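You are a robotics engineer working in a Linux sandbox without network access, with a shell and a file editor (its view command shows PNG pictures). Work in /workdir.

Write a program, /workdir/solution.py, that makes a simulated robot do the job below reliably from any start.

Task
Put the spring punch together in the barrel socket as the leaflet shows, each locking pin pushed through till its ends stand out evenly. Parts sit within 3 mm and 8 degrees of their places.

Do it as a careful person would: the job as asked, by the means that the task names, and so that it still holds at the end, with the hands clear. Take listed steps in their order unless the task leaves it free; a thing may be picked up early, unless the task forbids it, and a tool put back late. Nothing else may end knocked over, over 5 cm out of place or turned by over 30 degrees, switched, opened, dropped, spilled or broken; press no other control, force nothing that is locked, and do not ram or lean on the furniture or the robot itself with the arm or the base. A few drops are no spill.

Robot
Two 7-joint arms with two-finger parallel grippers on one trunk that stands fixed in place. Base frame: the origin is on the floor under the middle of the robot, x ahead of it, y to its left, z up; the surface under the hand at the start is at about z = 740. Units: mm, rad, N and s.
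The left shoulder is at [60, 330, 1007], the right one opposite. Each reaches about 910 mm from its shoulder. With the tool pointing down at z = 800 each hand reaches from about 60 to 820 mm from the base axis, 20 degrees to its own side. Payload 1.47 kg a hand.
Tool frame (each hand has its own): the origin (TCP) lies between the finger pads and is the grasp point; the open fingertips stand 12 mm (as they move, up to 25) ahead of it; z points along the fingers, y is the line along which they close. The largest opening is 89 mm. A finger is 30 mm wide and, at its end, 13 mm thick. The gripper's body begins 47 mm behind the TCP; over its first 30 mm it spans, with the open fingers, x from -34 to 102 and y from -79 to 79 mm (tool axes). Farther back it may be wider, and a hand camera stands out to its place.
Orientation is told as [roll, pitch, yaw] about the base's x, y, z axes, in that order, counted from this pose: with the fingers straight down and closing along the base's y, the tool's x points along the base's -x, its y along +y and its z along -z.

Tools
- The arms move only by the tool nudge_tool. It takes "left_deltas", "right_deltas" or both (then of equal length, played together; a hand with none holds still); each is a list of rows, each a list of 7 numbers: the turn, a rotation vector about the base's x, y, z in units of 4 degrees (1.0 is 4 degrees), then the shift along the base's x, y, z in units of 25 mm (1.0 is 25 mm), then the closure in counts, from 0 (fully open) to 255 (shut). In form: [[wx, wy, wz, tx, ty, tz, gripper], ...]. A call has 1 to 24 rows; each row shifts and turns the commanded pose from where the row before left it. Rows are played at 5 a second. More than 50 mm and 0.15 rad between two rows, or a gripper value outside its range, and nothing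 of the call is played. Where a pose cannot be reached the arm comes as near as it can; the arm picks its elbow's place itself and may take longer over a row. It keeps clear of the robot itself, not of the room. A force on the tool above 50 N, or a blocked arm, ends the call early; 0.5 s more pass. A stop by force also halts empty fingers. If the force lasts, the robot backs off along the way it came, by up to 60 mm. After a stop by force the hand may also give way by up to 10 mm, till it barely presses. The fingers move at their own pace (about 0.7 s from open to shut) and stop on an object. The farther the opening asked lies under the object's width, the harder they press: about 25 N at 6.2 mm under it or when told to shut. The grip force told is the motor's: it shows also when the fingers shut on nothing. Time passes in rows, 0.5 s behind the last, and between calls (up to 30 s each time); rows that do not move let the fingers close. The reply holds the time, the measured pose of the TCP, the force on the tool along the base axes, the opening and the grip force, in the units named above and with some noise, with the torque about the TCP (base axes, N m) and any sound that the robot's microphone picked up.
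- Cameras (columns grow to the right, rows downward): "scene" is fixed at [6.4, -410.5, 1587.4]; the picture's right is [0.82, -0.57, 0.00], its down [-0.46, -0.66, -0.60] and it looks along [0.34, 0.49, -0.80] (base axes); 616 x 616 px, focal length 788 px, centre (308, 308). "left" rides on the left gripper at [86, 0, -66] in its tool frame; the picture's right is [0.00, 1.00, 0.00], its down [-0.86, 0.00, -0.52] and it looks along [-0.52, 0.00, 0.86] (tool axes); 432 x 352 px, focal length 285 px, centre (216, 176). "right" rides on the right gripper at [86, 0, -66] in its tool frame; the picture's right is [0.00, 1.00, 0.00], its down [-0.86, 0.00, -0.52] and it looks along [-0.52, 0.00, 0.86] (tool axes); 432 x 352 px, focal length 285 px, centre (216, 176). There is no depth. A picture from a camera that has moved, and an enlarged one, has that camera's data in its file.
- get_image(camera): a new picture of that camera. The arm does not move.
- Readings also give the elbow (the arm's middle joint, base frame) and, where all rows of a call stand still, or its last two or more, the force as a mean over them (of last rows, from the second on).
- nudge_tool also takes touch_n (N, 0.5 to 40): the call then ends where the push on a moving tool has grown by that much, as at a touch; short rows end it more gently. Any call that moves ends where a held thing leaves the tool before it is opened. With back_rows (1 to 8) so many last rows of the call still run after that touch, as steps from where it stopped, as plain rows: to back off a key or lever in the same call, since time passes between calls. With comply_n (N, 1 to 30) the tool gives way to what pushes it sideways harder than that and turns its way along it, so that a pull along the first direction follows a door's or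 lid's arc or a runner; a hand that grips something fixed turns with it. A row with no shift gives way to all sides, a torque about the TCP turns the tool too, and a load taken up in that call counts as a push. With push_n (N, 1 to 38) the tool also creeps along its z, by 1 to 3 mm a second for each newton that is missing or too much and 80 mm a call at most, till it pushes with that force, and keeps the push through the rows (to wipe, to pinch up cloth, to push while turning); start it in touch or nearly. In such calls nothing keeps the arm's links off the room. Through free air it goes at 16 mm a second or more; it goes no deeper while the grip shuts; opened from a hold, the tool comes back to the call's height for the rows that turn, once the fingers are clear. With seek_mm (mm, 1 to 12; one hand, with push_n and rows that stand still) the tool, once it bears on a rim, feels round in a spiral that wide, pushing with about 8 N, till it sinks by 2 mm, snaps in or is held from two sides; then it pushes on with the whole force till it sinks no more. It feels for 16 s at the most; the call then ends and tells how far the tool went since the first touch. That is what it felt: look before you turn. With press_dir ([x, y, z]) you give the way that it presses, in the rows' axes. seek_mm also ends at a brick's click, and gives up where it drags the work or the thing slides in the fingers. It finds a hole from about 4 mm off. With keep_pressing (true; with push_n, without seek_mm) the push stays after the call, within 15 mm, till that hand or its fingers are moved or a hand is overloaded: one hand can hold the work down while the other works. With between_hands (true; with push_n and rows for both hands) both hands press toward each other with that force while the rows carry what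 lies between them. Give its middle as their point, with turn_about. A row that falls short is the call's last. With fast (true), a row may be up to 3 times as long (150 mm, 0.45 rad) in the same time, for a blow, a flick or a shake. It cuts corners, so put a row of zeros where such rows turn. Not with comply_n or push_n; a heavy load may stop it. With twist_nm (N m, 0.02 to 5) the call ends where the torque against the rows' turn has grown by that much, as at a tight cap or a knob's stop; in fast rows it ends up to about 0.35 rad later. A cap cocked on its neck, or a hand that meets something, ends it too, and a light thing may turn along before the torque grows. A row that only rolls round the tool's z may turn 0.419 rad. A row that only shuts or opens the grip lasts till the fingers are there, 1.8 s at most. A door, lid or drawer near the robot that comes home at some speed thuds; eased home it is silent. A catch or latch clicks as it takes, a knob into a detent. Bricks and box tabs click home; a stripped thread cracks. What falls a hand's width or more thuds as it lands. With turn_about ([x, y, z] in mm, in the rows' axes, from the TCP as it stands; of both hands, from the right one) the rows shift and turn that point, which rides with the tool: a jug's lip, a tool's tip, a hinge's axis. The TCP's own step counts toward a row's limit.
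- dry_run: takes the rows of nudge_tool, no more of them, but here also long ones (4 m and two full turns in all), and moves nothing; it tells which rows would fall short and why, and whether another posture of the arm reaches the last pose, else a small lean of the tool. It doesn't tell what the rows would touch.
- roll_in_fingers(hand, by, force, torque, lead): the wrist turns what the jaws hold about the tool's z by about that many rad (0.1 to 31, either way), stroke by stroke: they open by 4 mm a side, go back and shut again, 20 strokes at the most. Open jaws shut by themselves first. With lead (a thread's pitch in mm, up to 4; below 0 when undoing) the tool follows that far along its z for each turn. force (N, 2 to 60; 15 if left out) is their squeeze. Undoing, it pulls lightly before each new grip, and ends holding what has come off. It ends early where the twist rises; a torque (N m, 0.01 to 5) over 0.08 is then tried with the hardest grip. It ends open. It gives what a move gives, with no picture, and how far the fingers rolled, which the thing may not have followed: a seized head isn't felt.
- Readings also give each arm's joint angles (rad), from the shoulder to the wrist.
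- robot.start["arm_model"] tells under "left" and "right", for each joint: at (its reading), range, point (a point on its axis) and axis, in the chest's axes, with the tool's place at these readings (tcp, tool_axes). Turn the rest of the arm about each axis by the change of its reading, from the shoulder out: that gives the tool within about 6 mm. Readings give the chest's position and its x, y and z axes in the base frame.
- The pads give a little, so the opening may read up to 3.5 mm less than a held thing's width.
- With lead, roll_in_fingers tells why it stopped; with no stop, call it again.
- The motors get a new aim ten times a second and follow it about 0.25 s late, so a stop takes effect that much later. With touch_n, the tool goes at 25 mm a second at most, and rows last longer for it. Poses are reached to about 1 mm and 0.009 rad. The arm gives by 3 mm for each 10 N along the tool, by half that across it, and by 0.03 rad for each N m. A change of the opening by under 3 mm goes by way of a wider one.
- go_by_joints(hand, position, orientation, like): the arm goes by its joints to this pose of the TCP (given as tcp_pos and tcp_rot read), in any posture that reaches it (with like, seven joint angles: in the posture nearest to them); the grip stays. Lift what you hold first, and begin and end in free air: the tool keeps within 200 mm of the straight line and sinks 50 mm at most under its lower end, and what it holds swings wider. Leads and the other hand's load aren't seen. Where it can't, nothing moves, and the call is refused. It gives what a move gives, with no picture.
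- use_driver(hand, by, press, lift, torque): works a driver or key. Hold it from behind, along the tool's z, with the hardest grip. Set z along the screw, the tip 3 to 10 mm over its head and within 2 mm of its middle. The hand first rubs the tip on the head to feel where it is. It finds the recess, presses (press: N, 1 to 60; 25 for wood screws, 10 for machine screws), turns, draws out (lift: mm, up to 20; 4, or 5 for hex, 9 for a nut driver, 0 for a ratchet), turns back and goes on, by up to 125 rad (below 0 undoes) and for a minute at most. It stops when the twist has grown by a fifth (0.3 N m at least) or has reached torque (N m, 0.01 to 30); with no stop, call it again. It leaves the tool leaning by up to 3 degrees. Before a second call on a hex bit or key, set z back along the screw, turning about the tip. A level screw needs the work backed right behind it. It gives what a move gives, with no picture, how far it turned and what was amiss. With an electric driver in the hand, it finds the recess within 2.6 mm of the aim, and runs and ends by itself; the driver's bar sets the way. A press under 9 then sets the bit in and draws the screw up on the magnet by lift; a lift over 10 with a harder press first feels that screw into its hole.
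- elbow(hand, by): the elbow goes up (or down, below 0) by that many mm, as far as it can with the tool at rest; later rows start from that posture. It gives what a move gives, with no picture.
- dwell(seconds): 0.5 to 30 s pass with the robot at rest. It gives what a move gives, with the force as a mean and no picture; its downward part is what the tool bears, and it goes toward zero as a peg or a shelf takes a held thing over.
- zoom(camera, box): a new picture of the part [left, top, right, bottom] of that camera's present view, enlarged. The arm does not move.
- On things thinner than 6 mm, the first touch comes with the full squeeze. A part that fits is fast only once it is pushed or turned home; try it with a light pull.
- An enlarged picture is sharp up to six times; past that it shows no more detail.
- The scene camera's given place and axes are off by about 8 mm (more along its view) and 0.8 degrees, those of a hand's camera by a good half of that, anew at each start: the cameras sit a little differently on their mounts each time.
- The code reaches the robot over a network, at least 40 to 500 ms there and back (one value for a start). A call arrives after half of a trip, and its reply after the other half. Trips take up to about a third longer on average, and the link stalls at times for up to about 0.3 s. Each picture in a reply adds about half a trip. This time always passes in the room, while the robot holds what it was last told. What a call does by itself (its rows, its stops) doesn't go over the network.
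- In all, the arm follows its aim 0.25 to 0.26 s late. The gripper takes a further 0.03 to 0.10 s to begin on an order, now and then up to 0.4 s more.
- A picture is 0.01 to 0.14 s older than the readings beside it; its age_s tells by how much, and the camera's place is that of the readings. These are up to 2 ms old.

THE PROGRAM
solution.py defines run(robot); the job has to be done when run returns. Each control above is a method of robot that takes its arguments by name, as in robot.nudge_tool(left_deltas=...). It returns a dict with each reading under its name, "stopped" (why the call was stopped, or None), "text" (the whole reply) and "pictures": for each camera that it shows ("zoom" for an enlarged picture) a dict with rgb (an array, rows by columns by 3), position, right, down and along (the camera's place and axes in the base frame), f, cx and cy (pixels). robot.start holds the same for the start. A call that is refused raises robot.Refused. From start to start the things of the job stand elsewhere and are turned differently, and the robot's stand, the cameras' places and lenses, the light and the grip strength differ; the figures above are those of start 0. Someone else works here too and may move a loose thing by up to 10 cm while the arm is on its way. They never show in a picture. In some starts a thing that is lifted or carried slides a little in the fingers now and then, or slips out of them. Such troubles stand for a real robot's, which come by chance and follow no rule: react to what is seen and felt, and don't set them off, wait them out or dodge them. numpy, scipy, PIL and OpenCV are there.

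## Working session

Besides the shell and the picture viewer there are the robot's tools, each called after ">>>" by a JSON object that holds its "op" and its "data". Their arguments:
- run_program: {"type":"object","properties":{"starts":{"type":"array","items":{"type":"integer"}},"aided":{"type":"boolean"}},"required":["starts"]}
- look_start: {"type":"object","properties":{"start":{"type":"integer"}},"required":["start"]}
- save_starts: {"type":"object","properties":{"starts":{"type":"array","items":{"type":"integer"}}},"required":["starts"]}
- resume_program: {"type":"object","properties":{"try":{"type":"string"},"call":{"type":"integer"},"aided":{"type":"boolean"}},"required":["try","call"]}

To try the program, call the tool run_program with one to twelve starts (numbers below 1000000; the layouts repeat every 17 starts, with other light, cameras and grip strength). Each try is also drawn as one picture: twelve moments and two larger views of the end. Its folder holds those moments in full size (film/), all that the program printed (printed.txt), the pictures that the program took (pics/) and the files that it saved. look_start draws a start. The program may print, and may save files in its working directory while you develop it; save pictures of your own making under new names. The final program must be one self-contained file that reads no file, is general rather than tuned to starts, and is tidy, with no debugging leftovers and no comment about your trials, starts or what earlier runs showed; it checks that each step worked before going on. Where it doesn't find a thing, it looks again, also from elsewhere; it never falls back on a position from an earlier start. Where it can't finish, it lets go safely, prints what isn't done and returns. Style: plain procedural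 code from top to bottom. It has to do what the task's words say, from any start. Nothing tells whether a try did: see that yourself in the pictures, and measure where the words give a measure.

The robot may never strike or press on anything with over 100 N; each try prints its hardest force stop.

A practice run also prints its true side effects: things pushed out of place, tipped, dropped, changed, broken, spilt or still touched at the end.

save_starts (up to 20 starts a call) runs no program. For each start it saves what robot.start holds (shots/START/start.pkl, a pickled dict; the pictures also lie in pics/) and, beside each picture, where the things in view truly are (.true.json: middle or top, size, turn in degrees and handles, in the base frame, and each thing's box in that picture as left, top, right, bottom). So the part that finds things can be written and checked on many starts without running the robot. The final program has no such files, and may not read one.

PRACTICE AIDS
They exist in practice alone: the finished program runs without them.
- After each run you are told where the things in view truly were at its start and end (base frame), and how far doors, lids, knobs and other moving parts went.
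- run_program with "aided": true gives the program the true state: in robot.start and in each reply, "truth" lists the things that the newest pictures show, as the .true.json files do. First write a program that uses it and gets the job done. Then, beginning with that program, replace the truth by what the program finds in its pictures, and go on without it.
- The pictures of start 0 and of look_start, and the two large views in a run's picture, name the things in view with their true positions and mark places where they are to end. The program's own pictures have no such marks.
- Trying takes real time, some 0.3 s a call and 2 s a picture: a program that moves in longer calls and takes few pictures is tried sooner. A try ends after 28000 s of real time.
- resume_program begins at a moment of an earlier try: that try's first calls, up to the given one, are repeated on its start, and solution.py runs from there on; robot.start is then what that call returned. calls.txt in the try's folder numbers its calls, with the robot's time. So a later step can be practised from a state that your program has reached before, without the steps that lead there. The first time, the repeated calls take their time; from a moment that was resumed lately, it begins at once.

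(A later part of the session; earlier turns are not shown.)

View /workdir/runs/033_start235/film.png

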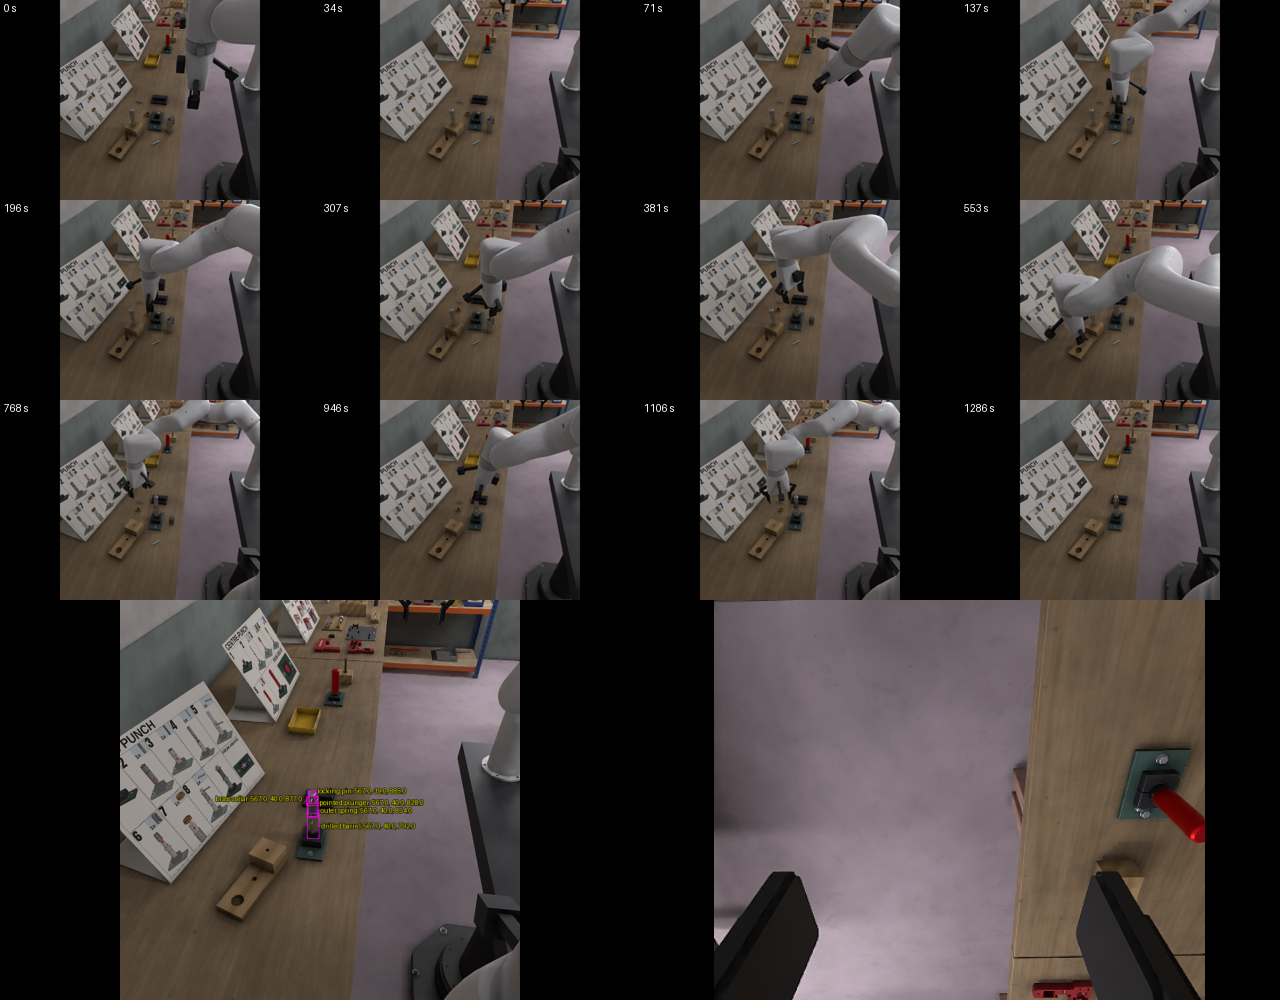

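```bash
cd /workdir && sed -n 388,397p runs/033_start235/calls.txt | cut -c1-1500; cat dev/tight.py; cat dev/base.py; cat src/x_res.py src/x_exp.py
```

```text
388 607.5 s dwell
389 608.7 s nudge_tool
390 610.3 s nudge_tool
391 611.4 s nudge_tool
392 612.5 s nudge_tool
393 618.5 s nudge_tool
394 619.6 s nudge_tool
395 620.7 s dwell
396 621.7 s dwell
397 622.9 s nudge_tool
"""tight.py run:call:kind ... : what the planner would do in a recorded state"""
from surveys import *
for spec in sys.argv[1:]:
    run,n,kind=spec.split(':'); run=glob.glob('/workdir/runs/'+run)[-1]
    g=program(*ALL); cell=g['cell']; cell.failed_grips=[]
    vars(cell).update(pickle.load(open(f'{run}/cell_{int(n):03d}.pkl','rb'))); cell.inland=np.full(g['PLAN_SIZE'],100.); cell.attempt=1
    cell.reading={h+'_joint angles':g['posture_for'](h,g['parking_place'](h),g['tool_axes'](g['SIDE'][h]*1.6)) for h in g['HANDS']}
    parts=[p for p in cell.loose if p.kind==kind]; t=time.time()
    print('##',spec,parts[0].middle,parts[0].axis)
    for name,goals in (('fit',g['goals_for'](kind,g['SEATED'][kind])),('move',None)):
        r=g['choose_grip'](parts,g['HANDS'],goals)
        if r: h=g['in_tool'](r.way,r.place,r.axes); print('  ',name,r.hand,h.middle,h.axis,'room %.1f'%g['grip_room'](r.hand,r.part,r.place,r.axes))
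        else: print('  ',name,None)
    for hand,place,axes,way,c in sorted(g['shoves'](parts[0]),key=lambda o:o[-1]):
        room=min(g['grip_room'](hand,parts[0],place+s*way,axes,[0]) for s in np.linspace(0,1,7))
        if room>.5: print('   shove',hand,place,axes[:,2],way,'room %.1f'%room); break
    else: print('   no shove')
    print('   %.1fs'%(time.time()-t))
import numpy as np, time, pickle
from PIL import Image
from scipy.spatial.transform import Rotation as Rot
np.set_printoptions(precision=2,suppress=True,linewidth=200)
D=np.radians
R0=np.diag([-1.,1,-1])
S={}
def rpy(r): return Rot.from_euler('xyz',r).as_matrix()@R0
def rz(a): return Rot.from_rotvec([0,0,a]).as_matrix()
def ry(a): return Rot.from_rotvec([0,a,0]).as_matrix()
def rx(a): return Rot.from_rotvec([a,0,0]).as_matrix()
def rvec(R): return Rot.from_matrix(R).as_rotvec()
def init(robot):
    S['robot']=robot; S['r']=robot.start; S['M']=robot.start.get('arm_model') or MODEL
    S['g']={h:(0 if robot.start[h+'_grip_width']>85 else (255 if robot.start[h+'_grip_force']>5 else cnt(robot.start[h+'_grip_width']))) for h in('left','right')}
    S['c']={h:pose(h) for h in('left','right')}
def cnt(w): return float(np.clip((88.9-w)/0.35,0,255))
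def upd(r):
    S['r']=r; return r
def fk(h,q):
    M=S['M'][h]; R=np.eye(3); t=np.zeros(3)
    for a,p,d in zip(M['axis'],M['point'],np.array(q)-M['at']):
        a=np.array(a)/np.linalg.norm(a); Q=Rot.from_rotvec(a*d).as_matrix(); t=t+R@(p-Q@p); R=R@Q
    return R@M['tcp']+t+[0,0,1007],Rot.from_matrix(R@np.array(M['tool_axes']).T).as_matrix()
def told(h):
    r=S['r']; return np.array(r[h+'_tcp_pos'],float), rpy(r[h+'_tcp_rot'])
def pose(h):
    return fk(h,S['r'][h+'_joint angles']) if S['M'] else told(h)
def move(h,p=None,R=None,g=None,step=40,turn=0.14,settle=0,**kw):
    p0,Ra=S['c'][h]
    p=p0 if p is None else np.array(p,float); R=Ra if R is None else R
    if g is not None: S['g'][h]=g
    w=rvec(R@Ra.T); d=p-p0
    n=max(1,int(np.ceil(max(np.linalg.norm(d)/step,np.linalg.norm(w)/turn))))
    rows=[list(w/n/np.radians(4))+list(d/n/25)+[S['g'][h]]]*n+[[0]*6+[S['g'][h]]]*settle
    for i in range(0,len(rows),24):
        r=upd(S['robot'].nudge_tool(**{h+'_deltas':rows[i:i+24]},**kw))
        if r['stopped']:
            print('STOP',r['stopped'][:70]); S['c'][h]=pose(h); return r
    S['c'][h]=(p,R)
    if 'push_n' in kw or 'comply_n' in kw: S['c'][h]=pose(h)
    return r
def goto(h,p,R=None,tol=0.7,**kw):
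    R=S['c'][h][1] if R is None else R
    r=move(h,p,R,**kw)
    for i in range(4):
        a,b=pose(h)
        if r['stopped'] or (np.linalg.norm(a-p)<tol and np.linalg.norm(rvec(b@R.T))<0.006): break
        if np.linalg.norm(a-p)>10: print('SHORT',h,a-p,rvec(b@R.T),r[h+'_joint angles']); S['c'][h]=pose(h); break
        S['c'][h]=(a,b); r=move(h,p,R)
    return r
def rel(h,d,**kw): return move(h,S['c'][h][0]+d,**kw)
def err(h,p,R):
    a,b=pose(h); return np.round(a-p,2),np.round(1000*rvec(b@R.T),1)
def st(h,tag=''):
    r=S['r']; print(tag,h,'fk',pose(h)[0],'told',r[h+'_tcp_pos'],r[h+'_tcp_rot'],'F',r.get(h+'_mean force',r[h+'_force']),'T',r[h+'_wrist_torque'],'w',r[h+'_grip_width'],r[h+'_grip_force'],[l for l in r['text'].split('\n') if not l.startswith(('left','right','time','chest','hardest','stops so','stopped in'))] or '')
def tr(name):
    return [x for x in S['r']['truth']['things'] if name in x['name']] if isinstance(S['r']['truth'],dict) else [x for x in S['r']['truth'] if name in x['name']]
def shot(cam,name,box=None):
    if box is None:
        r=S['robot'].get_image(camera=cam); p=r['pictures'][cam]
    else:
        r=S['robot'].zoom(camera=cam,box=[int(x) for x in box]); p=r['pictures']['zoom']
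    p=dict(p); p['reading']={k:v for k,v in S['r'].items() if k not in('pictures',)}
    p['truth']=r.get('truth'); p['cam']=cam
    p['poses']={h:pose(h) for h in('left','right')}
    if cam!='scene': p['tcp']=pose(cam)
    pickle.dump(p,open(name+'.pkl','wb')); Image.fromarray(p['rgb']).save(name+'.png')
    return p
CAM_P=np.array([86.,0,-66]); A=np.arctan2(.5173,.8558)
CAM_R=np.array([[0,1,0],[-np.cos(A),0,-np.sin(A)],[-np.sin(A),0,np.cos(A)]])
def aim(target,R,dist):
    """TCP position so that the camera looks at target from dist"""
    return np.array(target,float)-R@CAM_R[2]*dist-R@CAM_P
def zbox(k,c=(216,176)):
    n=int(round(16/k)); w,h=27*n,22*n
    l=int(np.clip(c[0]-w/2,0,432-w)); t=int(np.clip(c[1]-h/2,0,352-h)); return [l,t,l+w,t+h]
def look(h,name,X,k):
    p,R=pose(h); q=CAM_R@(R.T@(np.array(X)-p)-CAM_P)
    return shot(h,name,zbox(k,q[:2]/q[2]*285.1+[216,176]))
def slook(name,X,w=110):
    if 'sc' not in S: S['sc']=S['robot'].start['pictures'].get('scene') or S['robot'].get_image(camera='scene')['pictures']['scene']
    c=S['sc']
    d=np.array(X)-c['position']; u=np.array([d@c['right'],d@c['down']])/(d@c['along'])*c['f']+308
    l,t=np.clip(u-w/2,0,616-w).astype(int); return shot('scene',name,[l,t,l+w,t+w])

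MODEL={'left': {'at': [0.64856, -0.42324, -0.29374, 2.24781, -0.12374, 1.30289, -2.72935], 'range': [[-3.05433, 3.05433], [-2.02458, 2.05949], [-3.05433, 3.05433], [-0.05236, 3.15905], [-3.05433, 3.05433], [-1.65806, 3.10669], [-3.05433, 3.05433]], 'point': [[60.0, 330.0, 0.0], [60.0, 330.0, 0.0], [-35.9, 402.7, 267.1], [9.8, 387.1, 287.8], [334.9, 255.4, 271.3], [334.9, 255.4, 271.3], [404.5, 224.9, 174.3]], 'axis': [[0.0, 0.0, -1.0], [0.6041, 0.7969, 0.0], [0.3273, -0.2481, -0.9117], [0.3678, 0.9223, -0.1189], [-0.8835, 0.3865, 0.2648], [0.4008, 0.9162, 0.0], [0.0, -0.0001, 1.0]], 'slides': [False, False, False, False, False, False, False], 'tcp': [404.5, 224.9, 24.5], 'tool_axes': [[-1.0, 0.0001, 0.0], [0.0001, 1.0, 0.0001], [0.0, 0.0001, -1.0]]}, 'right': {'at': [1.04772, -0.52796, -0.39148, 2.0834, -0.19338, 1.55299, -2.43264], 'range': [[-3.05433, 3.05433], [-2.02458, 2.05949], [-3.05433, 3.05433], [-0.05236, 3.15905], [-3.05433, 3.05433], [-1.65806, 3.10669], [-3.05433, 3.05433]], 'point': [[60.0, -330.0, 0.0], [60.0, -330.0, 0.0], [-13.7, -457.9, 253.1], [24.6, -431.5, 277.6], [295.3, -219.1, 347.5], [295.3, -219.1, 347.5], [353.0, -169.6, 250.5]], 'axis': [[0.0, 0.0, 1.0], [-0.8663, 0.4995, 0.0], [-0.2516, -0.4364, 0.8639], [-0.6361, 0.7473, 0.1922], [0.7591, 0.6508, -0.0179], [-0.6509, 0.7592, 0.0], [0.0, 0.0, -1.0]], 'slides': [False, False, False, False, False, False, False], 'tcp': [353.0, -169.6, 100.7], 'tool_axes': [[-1.0, 0.0002, 0.0], [0.0002, 1.0, 0.0], [0.0, 0.0, -1.0]]}}

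def brief(p,*names):
    print('  truth:','; '.join(f"{x['name']} {x['centre']} yaw {x['yaw']} tilt {x['tilt']}" for x in (p['truth'] or []) if any(n in x['name'] for n in names)))

import base64, zlib
DROPS = 0
STATES = {262.1: 'eJzVmXtcE0cewAPheT7AXlVOsZXHR/GNovhCZysoSGqK1FdFhZBs2GCSjZtdEYQaPRXR9YGub876vFpPvUMUUTx3qa2PU7BcxSdWtIJYQeidYsFTbrOToIQAgU/vPnb+yGR2dn7z+/5+85v5TWJw2BzcSySUFMaPdpRjqJ5k6G5aSqNLHBwtxwl0sIZSkyoZQcgSGbpjNIHKca2eJCg5yWxiaEfhTYZ21irgK5sYiWgFE2wXy6QykYyfxE4iXsFgjrSjgkzUocYh9spRTNoq2Cum7YIYqVQaXs8X4UMiIpnYtGAPkUXJv8KX5PUIw3fTjhpcgaoZo8oOalRJCt/sZSSDOWDOxvkxV/PsznyjS1rwqPTKZDBiXhmIDfctvOxXwCZ9/Z6b384C9sVD2Z7rw0VIYXnn2LjfHWElpZUuX654DjaNsZuyfIojB+cjZNo41Jp0if1KQb5uw6p+6SG4C2eqkXtd8+pnDBNxff+472FRogix7C/NCnJ7WnCIHaLdZ3dmomuTfvThwApVah0bvVg52XDbpUk/1EuHq7RWqSViqNdBaD0pIlS7SaSxVZs+F+x85QPYjklAlMZSsACBz8ORHdv5UkvBNk3A+tlC+F4gBvsTm38eYCwDFsPn1+Ww/T0GeRxki1R6G3AsSzW77MGFbblbHoLS77zv1H5eDsw9vS6Vgv33zoOQuson3Ohz7LiB13aU9apidyRk7PU5VQyCj6h+WLC6Aqxzqu4WFnGYPRp6P+n9o0/YR7RfZaezxaDkbOeMgL1XwMbLS8LYlLtAUFtZ0SB/ULDnkweBPVgLfYCA46RXqxSoVSDTqrSO03oRxItJuc6KbDGU7SF4YOAbS0PVw6ClXUkcV0fLFlnVTmw2d5jZvBCzPzDjmttmXAtzgMbaVrPGOSk+jFRxmBCsWI/mbSLtMO9Z1/21oOeuef0uuz9mh42TpTkzT9ny+AE1W+/WA/mpA0Ubcn5khyUM8vqQrAMj0z6KKXUXC5GKeb1rMYr5tSE6ucZ2a/pccOGfI2A0fWvghOj5twpG28Ao6OPOBvj+bjWMrpemKM7Ww/fFZLPPhbZ2MZS/QMcJ7bL5kGRIOwITbAleo370sordWr/h85djdjcEyoXTOWudqreAwPyx0sL0MjZqwvjyW4fLQOb9x5uPdfyRrZia88GKJ/eBKJ0fpnsA5p2e3NF+wCPgWrs7LuunUvCqhirJ6HICBPGj57wuZdPdkgL/Mv4RMK9M2bDp/v2/CrAMTGElYoH/m4jExrUSjeo3lhXqzyKhZUNsiUFosUlmMmBumy1t1qQlcooPQiUulwlnJ+YRiiwoNOqxA5M0fKVosUylgf3N42DaUTMHTExEIgZ97KsThyFeUy8fOe+3BuK0AHOtkPL3mnqUzb245uL2n6vY7P0j6s4kK9jsDkMSt/LtY3lXU5wjj4JrJb8P33NQyXrkxyU7FcWBtEsvvUWecrCD6K79ub5KgOFFSprXcDvnXRg/nkLOHL6ERSxfyuUuu9mPfrahVQ3j42Ylnv5iJwir9Tvn8KoKPL14Ms9vaigb0N8hVMy3H91eOpv8Yifb6fWjaavXzwQZubdOFgXNBBpD0L19G8NYzzVe6KsGDSnaWa7G9RSBmi0ur7mjyb6D8xY3u4aiHTBUrYAvSDGJlKKdcH6rVGlb88JPvvM9Qt2TEd+rQdKohZGIPyP5cDqe1irj+3+d8npJNg5Wf1UVWc3r2uUfZMfbUje2IGP9SGO7V+g1bnU2zpJRGXfEwYEgNGHs97cmBbLriLppGTs7g7Ffcw/q3/ICr7EzgZIEKiPfpnCMRbVyjAlFUnsLoLQrvhAlFqrQBD0jsaOdZSSJanQknzHSjmoc16PMXGMSakwU9Qzt9qlKo1OjUpkG1etkcmPu2C8S5nzzVVoFn3Pq1BSflhEM7aRRKRRqawma2VKaGZ/0OKtLQMr2zNnrXfMZIuhjSGs57TAPth7xpkPeIZZPkhkp7YIukmlUWlTBpFGxWCZUFTtOO8lxtVpGMFh28xMMKYzN3VqAI3wkfXzt+BSoHZIK/fh3jMO+kWLfNhbbEadIlOit1xEqbVyLwkcdP3bwMZWElEdtKRjqE8MJwnNaFC7W8WuvJZkjLkrvhu/RINW7hw/TSuZCmaMaZDY7bu/joYl7j1ey8b/8Yu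h+5YZ5zzII45rogd1uSYfcillFd4dqkaBdR9afXq20WQci4NYHpR1IEDPH/0FZfVXDvmldB7oTv7ApQmuLpZnQqKzuEQmIegu7TTRdAd0oWtXE0ijtpFTxa1/Br3fj2tXr4VcXpWoRPxe/+IXLGIHH4qQxJBq0aWFuONebfF5I1+fQDQvcpkRPJMouNl7C3hilELYtDpMmxVBaD8fB6TCZWtlaPBmmIub6tXEsQE13GgKn+Ohe9ZYTbMfm3saO72wnEv2/oOO7Wp/MBuR4T35oW3i5mVwjRcI2to33fDt5n7eRVxSCNKpLkhrx8mEQi2LGrXwuYzP73xY1ZkfWt4W92uJmYlla77eZXQWZuY1IIz2N7PwWIOMvh7h8PmpzfIdsjXs69zs9wkjday6+8oFGMB0RrcKf2FawL+ZLP/ZCnqHmbUeb2sDc/6vBm44w0XhT7d4Ivt28Oe8q72gT50hT3afNvH1yU/KDeN612h5n1hoQKGeWjbxmjaW32xfYKa/aGNieiGXd1o0sVj/VbQnPe2Oz90hiSTj3W+blNzJKq0dRbVuD+fzZvsUu/itNzl7zbu5k3DITtGlHK4lpdzCP+eimz4urK7nfMi9KO6tRmVItbN22wI/IyZzyzyPLkQkvS2Z4Te/DHd31euv2rNW2wedFutfdfXGO9V28o5/DiArwJxf/5HMri0F0QK9ux3dWsUnDl3xSWJjH9utG1lKOxxpW/nuHJonC7hezaSd+CFuxrsJm+JJ4E/xEZPJypHz8ELnFseVAGP8hsHGdU4FUNYmRSNKNSyWvnBXQ77YeWmdPStZVGIM0LbN/9L4FDWimNjD3/1p+55Fhbdp823FoWeU1vKu8E0yc3qbaz2KdO+pJmZCc2eRr7x743M5kAnJB5qlL2ma6/MTYyM45Vh68kH4IHBiNzq559obR1GbN/c1AG9rMPsPC173b7Ou11y9n3TuQgKyKuIV6Bc6GcsrfVd4gC97RjX1NGf9So7Rkcz84OUFh/srUQ+dDskTIf3IGkL0L/8V+WlOUWZ7xmo2P2VbFbZ8GImbGIjnP+rJz1c+xLN1SQT9rP9KZ5f0ho+pmcCdXrkOmKt+NeM76FNHyO908kAc+p7qHeBmAb89vTos9F4PSnvm6wYdTAPwfwUmOE1qUsHLDtIdy3SFrDIQtWSL8NxAf1aKdrCacvVNNF2i1SosymD2ftctlxl9zNvGDgl3coyev57xrAbOSF0YN/i+CyaLs', 282.6: 'eJzVmXlUE9cawEPCqiiiRdx4B5cqbrjxRCs4o7gQI6l7cUEMYeIEkkxIJhBAKyqL1IgIoz4XBJceOWqfWnBfJoD2KS6VahWRaqCAHkBZaq1YLW8yN0kNJJB4+t6x94/cuXPnfvP9vuUumQTb7QEeDLqsJbxUdnwUkeOEqrdEIZbGeofyMRniLVaIcCFPJuPFEirnUBnCxyRyXKbg40QmobKjnyRUDpJw8EgmwWEkEQE2YUQKsYDw4thwWEkEaqeyC8djpYh2CFMwiUjdBHpZKhs/gsvlzmmlCv3DYeBEWGpAH0abMkFbsK0wQXWr7MRYOCIitCrbihABTl8xeTiB2qIO2vejTvq3O1AN19SASYXzm2sHbGyE1n/vMjhx9o/kgZAkIntRBblowbCcVCkDvhXsk5Xl/B25rlcXV6njK4gZKK6sumyrBu+T8SSrEVPSOcxkWr40fdPwbTMwR7Wuhp+4FbQuGc9QD9t4sOrHWAbctr86z8/lxe0j5BjJQZuLM53a9SNVo+qFKW/I0HgBO6HMsV0/0EuKCSUmqTksoFcusB4XpqscHDa2avv7t25qy6fw7l1UKYiFBdrCjdL1zwV1sBL0T5bBtF8ORsP0OL9IcP+6+ft0fTIO1GwBeE4uBDy2PKVQbgFO29JIhoeUz2Ip66CSQY9avozQQPqeKP8uDw5Kr0L4Kbffb7woIZkX7Xp+Ar0gKaNTF0+glpzVebXyOih/6a/nyr66Sjr137dy+I1ackn20W9KQzXQIalWwDXIJiix2+fHNVBw7j9vTeHWQab1MOgD0Tj2cpEwHDEJpIvKjsWYL7R4Fs6XmpDNArL7tLU07cmaOcDSTjiGiUJ5SpPasfTmDtSbd3TAgLrKiSMM2Mbtxs7MQWrfqaDSSLgapZMV7WfeJjGvI7+d5f8UGoHNnjRaWUCe+88PKd65N8i+k7vGl1W0Qpc8KvI1M7PJsfumBbQmvoQ2pI9axfwNZCo68GPLUdTLiuxUG9ut/X06WyZMBfcDo9V0dg2R6Xy7AGRTHg7uEzKQfTdjQF3OV9P9g6PM3qfrunggb9ZKNV0PFQCSMR+QmJAc3fZ8DVRNnmA9VXk9f2qIlGv/urAj3eU8GfRL2kJ8yBnyp1OJa+7kNUD3RiJ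9K4OfkNpp+URFHZTtN+re7pos6OS8yN0xe2uh82xn5siUx5BmdHrO63E/kHsWazP1CanZ6/r1pYI6CERmP13E9msTmSAS0Yn/m4xE/c1no96y9MOwzrKCKcCyM6zJQWPC9jnYEbmCSkIBxufRayfaZzYcVaKdHXajHMOlQsXiCcWg3zxO2ByP67e50fDrovE97wTNgH96+GXBjvrNAKcDGJ9DpweUQpWQN+Ohy1h2Lck+7xz/uCiSjPXf+XAi1c7c9DanEqokly1zRw68mQk97eFOuC0NJ9XH7mgUx/jQMF5W/C+tDTQMJZJjXsMbuccnTRmvgKe+bnCMWL9efZyrdJU2pXeqoc3V8mnrKrKgPrsza9a/bYDGdc2v2nV0Hhl1cuzctVR7y8Uhex9qssjtin2HTwTzoT2fLdgwvw8fit4/RFlTPJ9cwT/Uq8WgoULlwBdhcoUM0Vuc/+qR+PQjjLK43jUKlS2KiMLBA1yUw1Wo7DFqqhRKOvNCknAf+wG1SF8bvyWuskoMN50t7HolMrVTRnbEZ+J3rQ1Q2fGC1ogzM8iStO6VTqe/gNzXlLv4Uu39O0KzWykGgXTYYZLRfFlz32O6G9XvOjIs/9OuTVOXyvJvvXvPC5TGDjIElyE8/H0KuzBEwkeJ2XCKJw2qcsKiEVm0EImRExwblQMPxxGxFKd2jCo7EYbJESJEuwnVbhTlhMploVAsFSFcnhiRS3l87d5x+AKw54sUSsKpPadUpKC2ZTJCZS8WhoeLTG3Q9Jaas8vDK5klh6M0V3cGcAJBGiakdrzt0A82nfG6Rd42jNokE1yVI6LkiYUSJJxIVYShJ4GqaL7Kno+JRDwZgZ42/wL8xuAVFT1wuCjtvGejP6oGk0QK8OMlVI1e4aJXjcU6YwockXnKpTKhZHWHwv1SCn28chTwOsynNth7OhB+tkPhLCkVex3JvLs9Gf66nxI+I2AV5jbrFJ5kkGl+XNQ5dqDTA7LIf7Tbi7LnhjmKHtdej25UUClkEksoo6Zl+O04HwUz9+9hM8uXAgczNnVAiZZ1JO9a3JmBRH4c3HzoHuJ3YSBsKWHgUQnWNa0Gmrjt7ohBeTWkKUJEZS8QUrEfTsW7NnblcnDpKBAqKV4q+OnDmAwLw3BtShh07kBf8JY/9/M+2vXmc5UhwC3a6DEYp8u1h7AGg2NKQNuAYaYkVLeCceB1KE8k6CyfEubD+ppJhzuiO9PIMAWV3Zvec5Xl2Or3sSO62zAY/y/oCDfTL7MAOWIANdQaXvUXaiNFAjOs4/3uA3l/tZKXMQM2qjVxRrxUGoQhqHYqDyEsZj+hNGaHt1rD3ulJxaKDnUXsQsCszoCN9NSyU1MAjzocYvxIxOL8lq7Y2ORbIocnN3ofX5O+HBhBt0R0Cn//ZuvEEbECaHnWzf6v33O0rg3p+/8y+CAAzdCdVBg9jOA/mPfsx8o7Wcfpq6uHWs1b/ybtH/3vyuEVE0oXr7szD/AGW8ir15hb9mGJvfadlYk9AG5bWzuRvbwUc2XR93J48/3ptv5e/L81LzWRKSRyBJFYm8wtA/tFNHbbCIQGb/44ZzL1Bh20bkbTrPrgZHZ4XL3dpTlV/XfmRVQOIoQnENFTtyXwxSQsfR69EVaNCSl+O2il+t/7/ti5K+8ry+A9FxNxh48UkoMFVZkhcD20teTbYv+McogjL74bmdtAluRPyVDkqskr51rwi6UnDJHvemQWI7CinEw99TgwKa3eYnhNhA5+JsxOhJ9NHcNvs2zZyrRfCCyM8xI8cq6/EoebBv+2fGuwFPjd0kXL+XYQVkQlaZd435tuA9cZ/Ktrk/p+Mw5PsNbvFDKoYV1t/aJlkjfhY+WdruMcpKu92sS5nRzn0Zszi3zN//lRz+p7UXDB0NKCXseWAZmrLGSXFji71b4qhYrGtXr2jPnzXKhrk/r+v4x9SRtfe1rt63MH3ItXcOTwo+4Ficln2UDOs4+V168N72RjXyu0n9QUEtzcH072QNhYcb1QcPsPlpoduqUlbyxTXV949IXPz73h5rhnUZnVCeSyC59k27jHk7N2NB7OWY3R+pn6k04vL6i4VJyy0B2+7JHUlHz9JXlB47s4A+2rnvc7wXQLXUK+HMq+9Hy0kuyhufDNbO4w3XcEez4mkyAyEydMJpDbA7CuArCadfS3gYjlHdrJ5IbTM0V3gBYJJQiBMqldO5+n/TcnkxoU4Mjw9bt8uXcLRCRTwhTe/wVGUnCL',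 786.8: 'eJzVmXlcU0cewJNAOFysQlUo1Xq1eFFwxXpVmKfIYaPRelBdD8zx4gskeSF5QfAAPFDQ51F56mrVWrEVbWutJ+4qE2sXraJ4LraghsphAUWt6Gop9uVNgoIJJH5292Pnj0xm5s1vft/fb35zvJfmum7qWzwuLWB600IZgesphu6kMai1yUGxMlKHB6kNKkop0ekkyQztFavDZaRGT+kMMorJYmgh9yRDu2vk6JEsRsRLZ8L5UmYZM4HpLeKLXNIZQkgL5VSyFjd3ESiGMJkZqNWF5g9nxGLxB0/ZxP2IeBQjzQz34zVLZwvYNH81xrDNtFBNynEVY1bZVYUrKO6fQEIxhCvhbh6f8LSO7s4WvDPDh3SFh38pbLgLTs27cnpJ7FV4WJr6Y2jyVXjHY6cweC4P23ZifjL/4XH4cMO1rGXCRyByfi/FsSkuRjSeTqKZjduSLhIs5eRr12T0+XgU6WG05NiNjsefxgzgGXstzi67kszDmreX7x/e7s653TBYk80/GuH5QjteFlijXPYExs5TjE77yeOFdqSXllRqbFKLXJBeOch6YozLtlFYU6vaq++MbdrIpo/nWuoTMM7+XlGo/tsklHfXofoDelROxlHuTbVcP2oOkjtrJhZiTi4qxOMqSVLqHcBpnu7C6wnLV5XdrwabPN7cOrPPDWBtmfmP0V6CfifBUaFPB5B/GX42e3+V/uBtmPrbMO25jDLw5Ha1cWjPWyDRtNn782PH4bv7ttTuzK+ECV+tKCZ45WB7xKFff79sBD8k5n3qH1wO1oevUFX+VgneDe9c/fMgf2hHH8DhuOlVSjluE8gyK213bz1x4l0omdaGbBck28+mpbMmIEt7UiSpipUk2dTOxWruaKt5EW7fRrM2Ld8FzfVr7h7zmAY2jJSzCS5YCX/7NuFcEPkQeD7exjqrFKq6nxrhGVINu6ZdDhDv4WMnFq4JnCUohgODOnv8sKgOlMh+CfedhCKV6P6qxSjR24noNDa124v1nA9DMBRNf00xcrknicpvTEQ+vjTfyOVfalF9QiKqzyaN3JwItF+PRpmLKcwpRonkD5UjkuCXCEyw9kxqNFxQC3PfSq/+MDe/caaURLok/eXtXLhpzubtPY+Y4LRLR2926FINUMCWwundRtyTFVSCuzvzRYMzfwTvdu/6QBVTCfhjl7Qd900ZMIdzycECGDBRmL12WDms99MX+dy3BmZfKBkwuX/fXSHNZiaaicSg/01EEqH2o5GzJP+ZZVGv3siyo5yJQQsZtBeDLZEb2CBUkDIJt3cSflFYwgWzXpsIUeNfA+0iUapRu30cr099Ln3Uw4CZgscNnLAzwDgzNKrO1W8lwmkB5svK+pJqUx5gpvWaH/B9LawtGjMyXaiEvn1OHwtky+vgW+dTTHmw0LSjblyEFFLq/4z0D50JAg8zeVVt4sGiYhnv3tNaDoYVKbKvobbv2ZW9Rhiw80aYvm/hQuODsJXbMh6taVXDKSd99wwo2gyuRAbK8uprQfQAv633bk0CV+tiL0C23M9r/0lZ0Wa46OD9O7lTR4KGnH/y5OnhoCqc2qHcMQmEbIGvNTRqaKDdZSpSb9DhVosrEovVh4pJ1uJW1xhoVwJXydEDYkIkNtBuJLtUKjWteeETyfVsqoxl7Fl1Z4k0Emto87hyYcyKVhlvmB5M6+Rlgv5j780Z8001PHtmkKZteTJcOWn8eZwt3zjGGzzMywTWT5fV5GyLgQUXB6ePKU0AFR0ODHmyRg+uPon0veyQF2B8heQKLxnTjciZNWFuLHYcKxMdWZ7Rqoav9W0wnYwqA0mpf+8Y7FEMU3OTen59tAyUvpMePbnsItwXFrFgNv82PLwnZ/lnky/B/TGdiAGlFUB6rcRl/aQAUPFocNfxsRXPvKDDKR0uoZ43slCKa2QEE4Ut68b5gfYkE3FdohKfo2dEAtpdQlG4WkuxB1paqCJJPc7MMJ+RzedYPUO3m6hUa1W4WKLG9VqJzHy07TMBHUnjlRo5Q7vJSJVKomP/qJVyucrW8dFqJer1ZYf8uqZgdasoxuQ/Cy0O2LKWD0XWzrbXI8sRxFXKHuEZMe2BJ0nUSg0uZzINUiIPaUocp71IA4Xruum1OqVmNkOcsD/MjY1bbkTtmothOG8x/1gM0jEX6UicJs4SF8TExabCXbTsFG5JZqfDEf86P06LLe14rce8X0dinMwhjTLt9qsL2pWw6+dauOj1qr+lfH7QutSlcf1e0IO43pIO26MOMusKFmC5Iv93xlycbnRUB/yDHj5f3Po3DNjrmjKw9LZNHXDaTaFkZ5HcPHOeM4yblL0ssReYlvSKLzrXYCrSY3xvRir/YhrS6/uM5+xtv++beSkXfx1OwyX7N+8Y8rS2cSvg+jZ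zUls2Mgw6jSNT4Lp4TQ/fS3rs/Tk+ev8si0rjM16YArh5yuv1HDbtoVAmsQOwIcPdMHWklKSamKOFAZHWzy4p5lNKwXS6MS4cOr3yeIdKzDfLZ2a4gMp2Du+NKa38KeqHhiMkKkVrYZj2IWbNG8x9AW65qOlIA7smZDxnecexjc9jx3Xn83j/L+i43rYHcwA5Lpjt6gyv8SNjE0Wi1zrHm/+SvHVO8vJGYU1y09wmvOzcl+KEeQOYwTjMvjepKTu22hn2Vq9frbY7zK5EzMa1WBM9zexs3EvYGy8pi8cdju++o73Lywv1mJfCOyVsqWVBsex7rcO/12P73u+7gRDRJ78972hLGVjb/2vwYxE0L8ySt28C/9K8ua8q71AL52BLHuA0r0f2THU9y/vDsBWpYfnjEe8UR3ktSfzTywX2gt+dDOzOWPPc2YVsTO2J6YUsb84pUVjXnrI/NS+7kBk0ehzXOBvMYZdC+w9ptxgJnbLi1VzJjIss0JYVzTTrpYP5u8DvCk/ezTT+mXlx2l2FSxQqbul2BB4LbR8f3WYJ1n9fWLLm+Hjjnq0NGzbuX+4Y/KEzcT/7CI6B9VmROWRsDbh+tLJq17clYMKptvXDz9TC7EEbaMHNI2DM74WxHkG7G43gszuSF11aAjMPXo9OX1XjMLwpzgIfgY1egt0KC5Y127ZcdebPHg7O8zTCN21qIoV10YdGNkzVIr87umlN3svXPWGDdPxhOXn6J2kjmqUMre12HJ7mrN9ZZJRjltz5Tcsmb9qryjvSwtnDkvduNs+FekqikTvq6xVibDb9XhKWz3PPrVsdg2TOcpC9/o36un7BN+GIy2cytm7+pZHRUobWdjvsPKfZY5r5upvzvj6hwoQPDdjqqnOFnbpY5s6tV5V3eDPeoU19bTB/JzRoKHtv0dyQsP670y94V71fA+8Lskp9HtWAsPUTPcszKsCcN5UbT2bPAHsVV9x8T6TA+zVf+Xwdquf0s/XOyyovvuFal6qMClhMlc0/kHQX7ki9F371QU+M6HSkaFuBGt5qH3Qge1MS9B0++tr6ENzyccRNRuo0uM7GDVOA5LbPeTuC2QBmoA0nbSH3wSNO06KdbB44u1lfLKmUGpwhBOypXSYxv6nKYjuFe9zsCIMM3R8DZikrjG5jfgWWHMu9RopLELCDvUYLFAOffcElfF78fhvuKpt+O48TYAj6A81EBN4=', 779.9: 'eJzVmXtYFFUbwJddlotSon4iBo9gJYqleMvQDz0nQUXX1pRU/ExodneWWdzr7CyCtzZvgEwoOpqoqWRaaPYQkhGZs4hPqYWBeQuVi+El4AO6eQmVb3ZmFmFZYPGp77Hzx55958x5z/t73/OeOWfG7LplwUABW1ZQQ0mxHEONBEX6aE0afdKIWLkOR0doTGpCheA4kkSRXrE4KtdpjQRukhPUZooUs3dSpLtWwd2ymZII1lLhLjIqmZpDDZW4SERrKUxMihVEkh61dhEqQ6nUFK5VRLqEUVKpdEYzU9gfiYCgZKnhvgK7MsZalmyAFNNMijU6BaqmrCa7qlElwf4TIgSFuWLu1vExT9vo7ozQOzU8dEncf4/0LL4N4KvDF9am3aR/XDKlkd5SQ18bKAko2OMCT6W/A49+UklrDoX0Kfv1DsiHq659c0lo4cbDEW0c6ki7RLiO1a/fmBKcEaHzsPA1rOhX2DxvtMAyZPXe6vNJAmjffv1wWK/6MwfoEO1el6NTPNu1o9Uv1qmS/6Rjlymnm8s82rVzdul1Kq1DaomIs+sjzntSyFZ7CNjWq+2vK9kCYPF3TFGYISsGLeZq5RzIxmH1W9z9gVru+i4TJ98ycPInhg6vs3rvJ8LtmUwZoOHaYRzH44okqoxO4NiXRhoZPXfksOwGsCc1p+rnLceBreU6knVhbEM+mFv40QdSeJ0O/tb7m4L8m3TGyqYJ+jPXgHf0+LyTCdVgGn6v18+fV9C+QVHivZtu0Aa/pyqHb7wBfJq+rT9VlAusdx3bfQM8RO9UI1k3ADdeFKBuu8VumzmXH38MzdsDWBw3o1qlQB0C8bPSMU7XhVUvIuR6B7pFnG4+g5I4j/treI9P5jztSeh06lgk0aF1Ipu7I23uvZ/9y9lXZZC24dpkGy6Pb3NHi2zrbx3TxKSRKg5jkxV7pmOfLJMurbhbVgX0kwcJn84qoDN35ZwQnd5PC3+svRoQIoAFoyYiqe4EbZQvPd5nw2/gw2f7fe0jFLOZig160nIUG9qN7LS0jXL761wMX+FimWWysFk1DudiXBfF3e9BcNfTcU5uXMJl7V6Zhe2XqevwOlv3Xs5l642F3PUkOUcS8hiJCbL7lkRcaqykR87c32Pq4NqWxCyY7iV8IfkI7X5mwOwyv4/pWbAvUvRD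A+gf+dp9X2MFfbpo8iFVeS1gxYs4+JSu2xX2Yg34ckivnp/tvwq+uJ/8++WL5+mtuV6Gj9MqaE5+pH94uH/ttXHPADt72JmIjft7MhKb2HE2sp7u+8izXC9fzrMRzuQgRzQM8GQtss3TzpCbmCRU6uQI++zEfKdBQ6k1wtsxSctfEylCVBquvWOcnCv13iHABFNSXaveMr8Nx/YP/er8Hxs5nE5g7u0TD4gBWWBAboxLdFMDPSwqJ8h74Xx66vRN461ydqGE/n1SFl2edik7ujmG3rcitWfv0TFg5ir3uZ+i0SBz37KmpuYGFoZRKenYwphN/Vc91YRDKMr/PMEjAk77972l5n7pXVpoGHJgVMYPJ+jVB7Y0WjY1gNlh57YP1eHg5QHBU0sZ+XbCvKLgH06Ad9/7wP8gjoGvilOC9gXIQJSmKj5uOAFeDzmsrWqx0ES6y9U6owlHeY/b4mH1uDLhsubIZZ2JdMVQtYK7QYpJpCbSTccslSptV1FQTpQ0rqk2wJlvzIm8f14Og9akl5BNKV0yUv/yefjjkMs0Wfdr5LjCWnp3w7aDhftL6ODIO+6vbbhJLz7muj2jrAKclL5xITD6Kp1HjEreWl4JVv+0yKf5bYwOf6tx4KhRtU5EoXnC1SIyEIcpa3ML5uyZB1fVRykMc9O6tFDbNMPFb1EJXXCsYf6BhnqQuKPm3IkzGCjKHR6bxcjX1i///ewbJWBBideC038S4OqanjGYvwGguudNLgsNYPewLdfKWkcBRwkcRYjWThbLUK0co6bB5EA2JKSnLgHFE1ToEiMlcSXdEYJANXqC2dCSYrVOZ0SpRdY9snUfa6TIXlEqjV6NShENatQjcuvWNngOtyVdrNIqKNJNrlOrEZz5o1EpFGpH20ebl2pmFxbPOKqG31qGqA55IdziAJM73xS1fc7bF34L4ipjtvCUlPRAExGNSosqqFSTDDvGWYoVkl46E4HigUY9rtLGUVhRx8OUu/YYfK5mOSRvhk03L9BDdpR8zkbsNFaMlUqxs22Vi/TMFO5MZ85PZX45JYthtt9/vtiKKDju0BadHfY7umVy2S2vOtoYf2ekW3G5bakzs/3a2YGVd2bDklmrzyXgBnjSn1oZsNzgtA3vTyQeCi/WgTd1EyolX15uWW5b24CSbkoVM4sU1pnTyjFuMuawxBxgOrNLfPj7mLzvjXBD3937/5z9PGfXiZRW/u6474r14Rl3T+0Bg/p/FrqtqaGtbXZBeorJDBOudWYKKPMnxsUzJuX+Ouh2Bcqb9FpKuymAWqe80chikx5KVSIzAJMy7AkT18l0RBt3dDIgZ/WjQ8pY60N0PtmSF07tXgWCI1esJ8tHbijlZNpx5rQU8/Vmrh83HIaolV2loXk2tNVCNodR/qCG60zMmpDSyvPOY1taY8cPcmEeHv8n6PihjgdzAjk+hOnaHV7LfEsbQyI3dY/368fk/aObvIII2KauXNqGl5n7MhSzPgAWUU6z5yS2ZYcbusPeaLfVsy9dtzvNruKYLZtgGzut7EzeI8yJVydfjDqd37N7J/cfzywoAaOTzM8Z+QWFf+51Cf/SohoiKT4OBC3+WnunVaB5Gdja/zL4VzlowSS+9m4D/9i8+U8q73ie82W+Duo2r0BekDKy1AgTRLNiRskhpyfaSV6bxdKyx0vsFQ+6mdj+0L7u7kL2Ph21/5ViI1y3M21g0c4Zln8yL7OQmbRGFNV2N5lD/R4axoxYxwc77clcySyreGh+Rat887GT+WS1S/p3pess/2RelHRXo4hSzS7dzsAfPJ9wcKunGR5G+7kZMqWWT3Y9fDfz8Hrn4GW3RrjPojeD8D55rwS/UwdODV7ucaviCkjHxcKlDxto+eTec6N3Z4DCuxvz48++3eIE7wNTBZFVV+jUz8oj16bXOQ1fGc/DT4HT18Bbk0Lkdo8tV9z62cPJeZ7UIxQ9rSHgO57PvVcfwB9anH1oWS751FqTdP76QvnmGaNb0HiZtrV3EHBzd+POIHM1v/g+xkPLIa/5SeWdzHM+y9dD7ea52EggWoWzsX6+eZnoQbYBjs1rOr71kIzT+aaT7KqJueez478BZ33ydtKmR4y8TNva/zL2eXaxDux2rH/5fNKDnQtweOTBqrymHby+W08qb5gd7/i2sTZZvxOatERHb9HcOGUjv6+/VP8b7WsRrKypDpPsoCvv5g168fX+cJyJeMlvzGqQOfajC8M+JGjFu7XmcGMaa5+jd142fRFfJjfPet8brqgqOX7xpKdlr++EuuScSuD/x5wXEtZL6Xk7tpWOGLyCvmChz6iUBOA+jrjJdbgWxR2cMIWcXu+IKf4x1WGLYMYpkX9m0XL2g0e8tlM/OdxwBtpeLKlVWpTChMyuXY5Y31RtZjqF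e3wQttJnqs89QK1jlJE9rK/AkmLZ10jxBuaEhz1NCpVjH33Bxfq0/34b7hqwXkyzCkwj/gfquO/H', 451.3: 'eJzVWXtUE8caD4SnD0prFQ5qi1opPgoUXyDW2RYVhJpqbAVbbZqEjRsM2Zjd5SXYKCpg1/eqFb1ara96rdrruWg91Qn1cY6gFapy66MabZRc8aL1USsq3s3OhhIMEDy999j5g2H2y3z7+33f/Ga+3TV5rZC/IhFaPhfOeqsJnKI5tpueyTDkRCjUpBGPyGB0tFZpNCpzOLaTwoirST1FGxk1zS3nWG/hlxzrq09DP1nOJUvmcfEeKq6Qk3PhyR7J0nkc4c16p9E5Btw+xVMTwxUXIauU9RjByWSypCd8E/4kS2hOVRwfLHHV8hZjHG9mvTPINFzH2SF76XANLfznqaQ5wovwtd+f8Hfc3ZcfvFgcHyOrywrvcLcW5O8sVX16tgqm1gQvOXDxGNzau+vRbp4SbErWnfcLL+yAZH+5UrfhN3BZNbrzlg1SM7qfUamfhrvynuw5X/BvWFLUb+ko0s8s9tilrmVPJkVLzK8XfGk9kyPBmtuv7hnxQt0P22Gk/kuP70b7P2XHrQNvaAvroWKmZqzpnN9TdoTLQGr1LlknSxGubShwMkzovqAx54A+fV0jtFDsxHG+5WVjg+xtzQzRnojGn2WKdiO6HkxjwrRSJerrqBavC/MOZ2Elq/k2OQWNv5uO+Hgps7WUG3Sat1tw7cY+3z4qtIF/790lrWGtwGFpwO9blRuOgoNlQWETvStgt4cVdccO1cHtv/44ThVoBVkH14dE/mwDi3xudUscvwNmvdHr1bs6W6N92ZSG+Pr/HBLtVpBfuWfyvW9t4I34HrVXhg4X+/5QGf1BVP+vBkERDxDo+FA6bRrukpC4Kl3TabsJ7qW02uDCtxT5DnZEWpjwSQrKgI8cRdqfJkmdQpntEp3UEe5ER3gRzZBGuo6xg65I32FvHDvm2+/J8DLSTiMEsRIhLcfkcXpA4PEJt0BCVmDcRNtFWNbjrVnkqX/BNObvNZvuS7CiiG3k6lNHILV/YNjQ9ffBsBDzR6GzkVKJXs+bRonwdqjT7Jzlp68jdYaZhe7iTHQ9xoBUuScO/T4q1yyMv5yB1HXBKKpVi+Z9TLd4XZg3MxOtlUlqs2Bfq0NMIp9BmADm94yZNqoWLlylf6nAbGkU5lsDT5dc63kSbj5gV+ZZuP7E9pNnJt0AV1KD9lZJrPDRV3YF2sC1nX2tBeuOgD5JMwsi37WBjmP6Mp4lVnBhjDS742v74LaU8ujD31jhgOAVp/0JG3CNoxGPsBKJof8bRRJvtazG5pEV+qMTUWRHuaNBZ01JJM005hZzhhehhlQrhbOTCE7AZlTZ9+ESIrnxX4aVKrUZyN4ynR2fVw148zZ/bPyeEbkjbqjZ9qhDNdt7EaLTCpnqzLsdl/5QATuVp0ZPuVkH5TGDkgLeLYPcnJBeVvl1GJAXNHuXohJM3OI/+TCwQO1txYMFlRYw/VoiWFmTDDYem7rgemytQIZ3mdwywsjFdKQVY7CY0oOrvEyzzX5hUX61vy1pE+GRzIexuUwJsBz42TDo8U1QmXrQ8uZwA6hYPdA3nh/fXukRoMgsgScHeFdWliSBWT3WXR1/ZxwoDx1+94feBqB8cPJs3ZObIkKG9VXrSIox4o6Ia+VjX1s2NoyPuCM1DOtF4Lo09AMZkSxjWB+S3yq1+raycEfR5fPCEgaLmtLl/KFdY7GFf/st/fGDojY57lwZVFaxqgKmV4AK+Z06+I3tyHksugy+31B+6BR5He7au6A+4+1K8I/rX4dEB1tg31/CNau3WcCH++dt+bgDDkwpi6M1cneycOzHQS/v22rAEnyPruykVmHrooe/MIwsbhPhnKia7vuf3ATd18KVCbs/hHFZEQVDcBPocnXq1PK8D+EHl2Mv1vNRxoccHXI6djIcf3bk7AKNCaxSXyHfl04GJbt3vre/aRaMOG3ElXTTIHurcL2a4BKwwlAhD6w/mYkbM7V4FsUle7K+SprGMww0X9Cy3jqSpHBuqr1GttexFMe+MFGbYdDhMmUGThmUantp20+OStLpWn0aXxIbdAxfNRo51idDm5amc1U/OsJUUWV91SxnsIQzCavmPnzTLOAxFbdeFTkmtyB4VIN4qfganpOxfni2MkOrx9O4YkZFHERQiTLWR03qdEojRxxq+QbS6ysKugYaMDxQX33JHILQYYUoieXECaJKRvzo7LYTydC4MZQyGLX6aa06Dxh669wrw/KwjtWbbhf//jYmON/XqnOpgZdGaz7XBOzjNpXmYPKHV6dv9KQQ4JhGny3O23y8S12+1QZz9sqvnen+RxUpzHsKB1HTGobs0TcXJX09H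ZsfWFVuiFe7jeHYqdcvbdlogxvoYEmSrhGDqSkGnPXRaPnVmcavyKa5VPHPYPxzUWuw0k3TuimqKSw40YPoefYjBOtwUZNwtzy3eMaj2jtHSsD+ndKX7FujU3jsuJT2pU5RAi7WT6PNpvmNjxJE4W0kVSRtV1Aj4FZQIr/Nnk6msI16cKtslUhKL9gfKf8AWoXGsPWjUmK6+gTNQ7cjlDpNW/IzTcCcegwXn9CMJMNvBkVN1o37tM1Naaf38pBI/l+k08Nd38wNyumR/NT28DWnmJ2AJC5rH9+jz8j3Xjv5SkZhTr0l14kvr0kVTth3/iaabIv77mxn7tji9nBvs+Zr0+42dy3ibF6GOeG0c0e6p0j1dNxtfY9MMcvWnKawhpmPruUtFXch8URpk3zUuHiS8FUD1cbPU+qbJFocA4f9TyM/DpGWjBT7QCfyz8x33/PKN1bkOUzsw9rNF9/lrR/MnzIzhiw+MatqPOKb6iZfB2LZuWcTdv7jdgq7B9a8b+9GFvQkN9LzFIWNuTzYdCBc/Zfmy29kjJ7CcX17xWwyhKorOxcgp6mfPZ87mXmOSFrc0SyfPLOYTYsvrY28XWz+K/PFWV8drtTohK3bHfJdvvWvKZ5VgFXf5ZJqUoeZd65rWLV6zwL3yPfxn9UtJWIJzI3ut27Nwhvg8feK3R9ZLoCP5ywIr2+4CevP98safpmF42N+stwYnN+48l/cPkaSePkCLP7nxcR5i264Td6SLpIfjY2di9lGRqqbHVteRvv3DjfXeYfNm9KpfBrLT/w+NyjOgPLu7qG1jbkScY8XKdhT2nXbe+mN+RXH0GFvIeGm9uadp4x6TOzbf2i55Gt6Xvm+I/LsLfbhzda5N0UrheLMrVxXcLd7vfEZg/W98VqF12wxlp+4yT0rf9m9n+4tBFXXe6x4temGjsbQYf/TuE9qluvQduc685vNipjVDNageHfDhEdRKNe255XviGZ8Y51zzdg/EDJ6uqXXZz7IWdQtWWLZ3GocDFiyrnZE9HnwaU/L9kvLX8Z+ofuXfE9TMKz7leDtswzweHfZmkGTTOjdsYuXXQ5/tprOpeO29sVqJr+SVd/5RfO5BeypgNggc9ES8tf75BwYd4DJvb/hbfjTvWs1M0dTAH0V8VGTRj1udPGE6Yn8Bv4+xSMuQz4VHThzZgtfOtL1rcbJZcEZWig+QOu0epwjPPmqXa20v/xZzk+K9/uiIW99VvADwM3nnbEd7O++chTC66P0GZ78zQJYT83gPz7dEi89/eE23muTZiQUHDAR/wVnJvKW'}
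def run(robot):
    robot = Spy(robot)
    d = pickle.loads(zlib.decompress(base64.b64decode(STATES[min(STATES, key=lambda t: abs(t - robot.start["time_s"]))])))
    cell.failed_grips = []
    vars(cell).update(d); cell.robot, cell.reading, cell.inland = robot, robot.start, np.full(PLAN_SIZE, 100.0)
    cell.missed = []
    number = len(cell.fitted)
    def step(number):
        if not cell.attempt: raise Setback("resumed")
        do_step(number)
    print(persist(step, number)); persist(clear_hands)


def run(robot):
    np.set_printoptions(precision=2, suppress=True, linewidth=200)
    begin(robot)
    clear_hands()
    hop(hand="right", place=np.array([450., -200, 1150]), yaw=2.0)
    for place, yaw in (([450., -120, 1150], 2.0), ([450., -120, 1150], 2.6), ([520., -60, 1200], 1.6)):
        slide("right", np.array(place), tool_axes(yaw, -1.0))
        robot.get_image(camera="right")
    print(cell.reading["text"])
```

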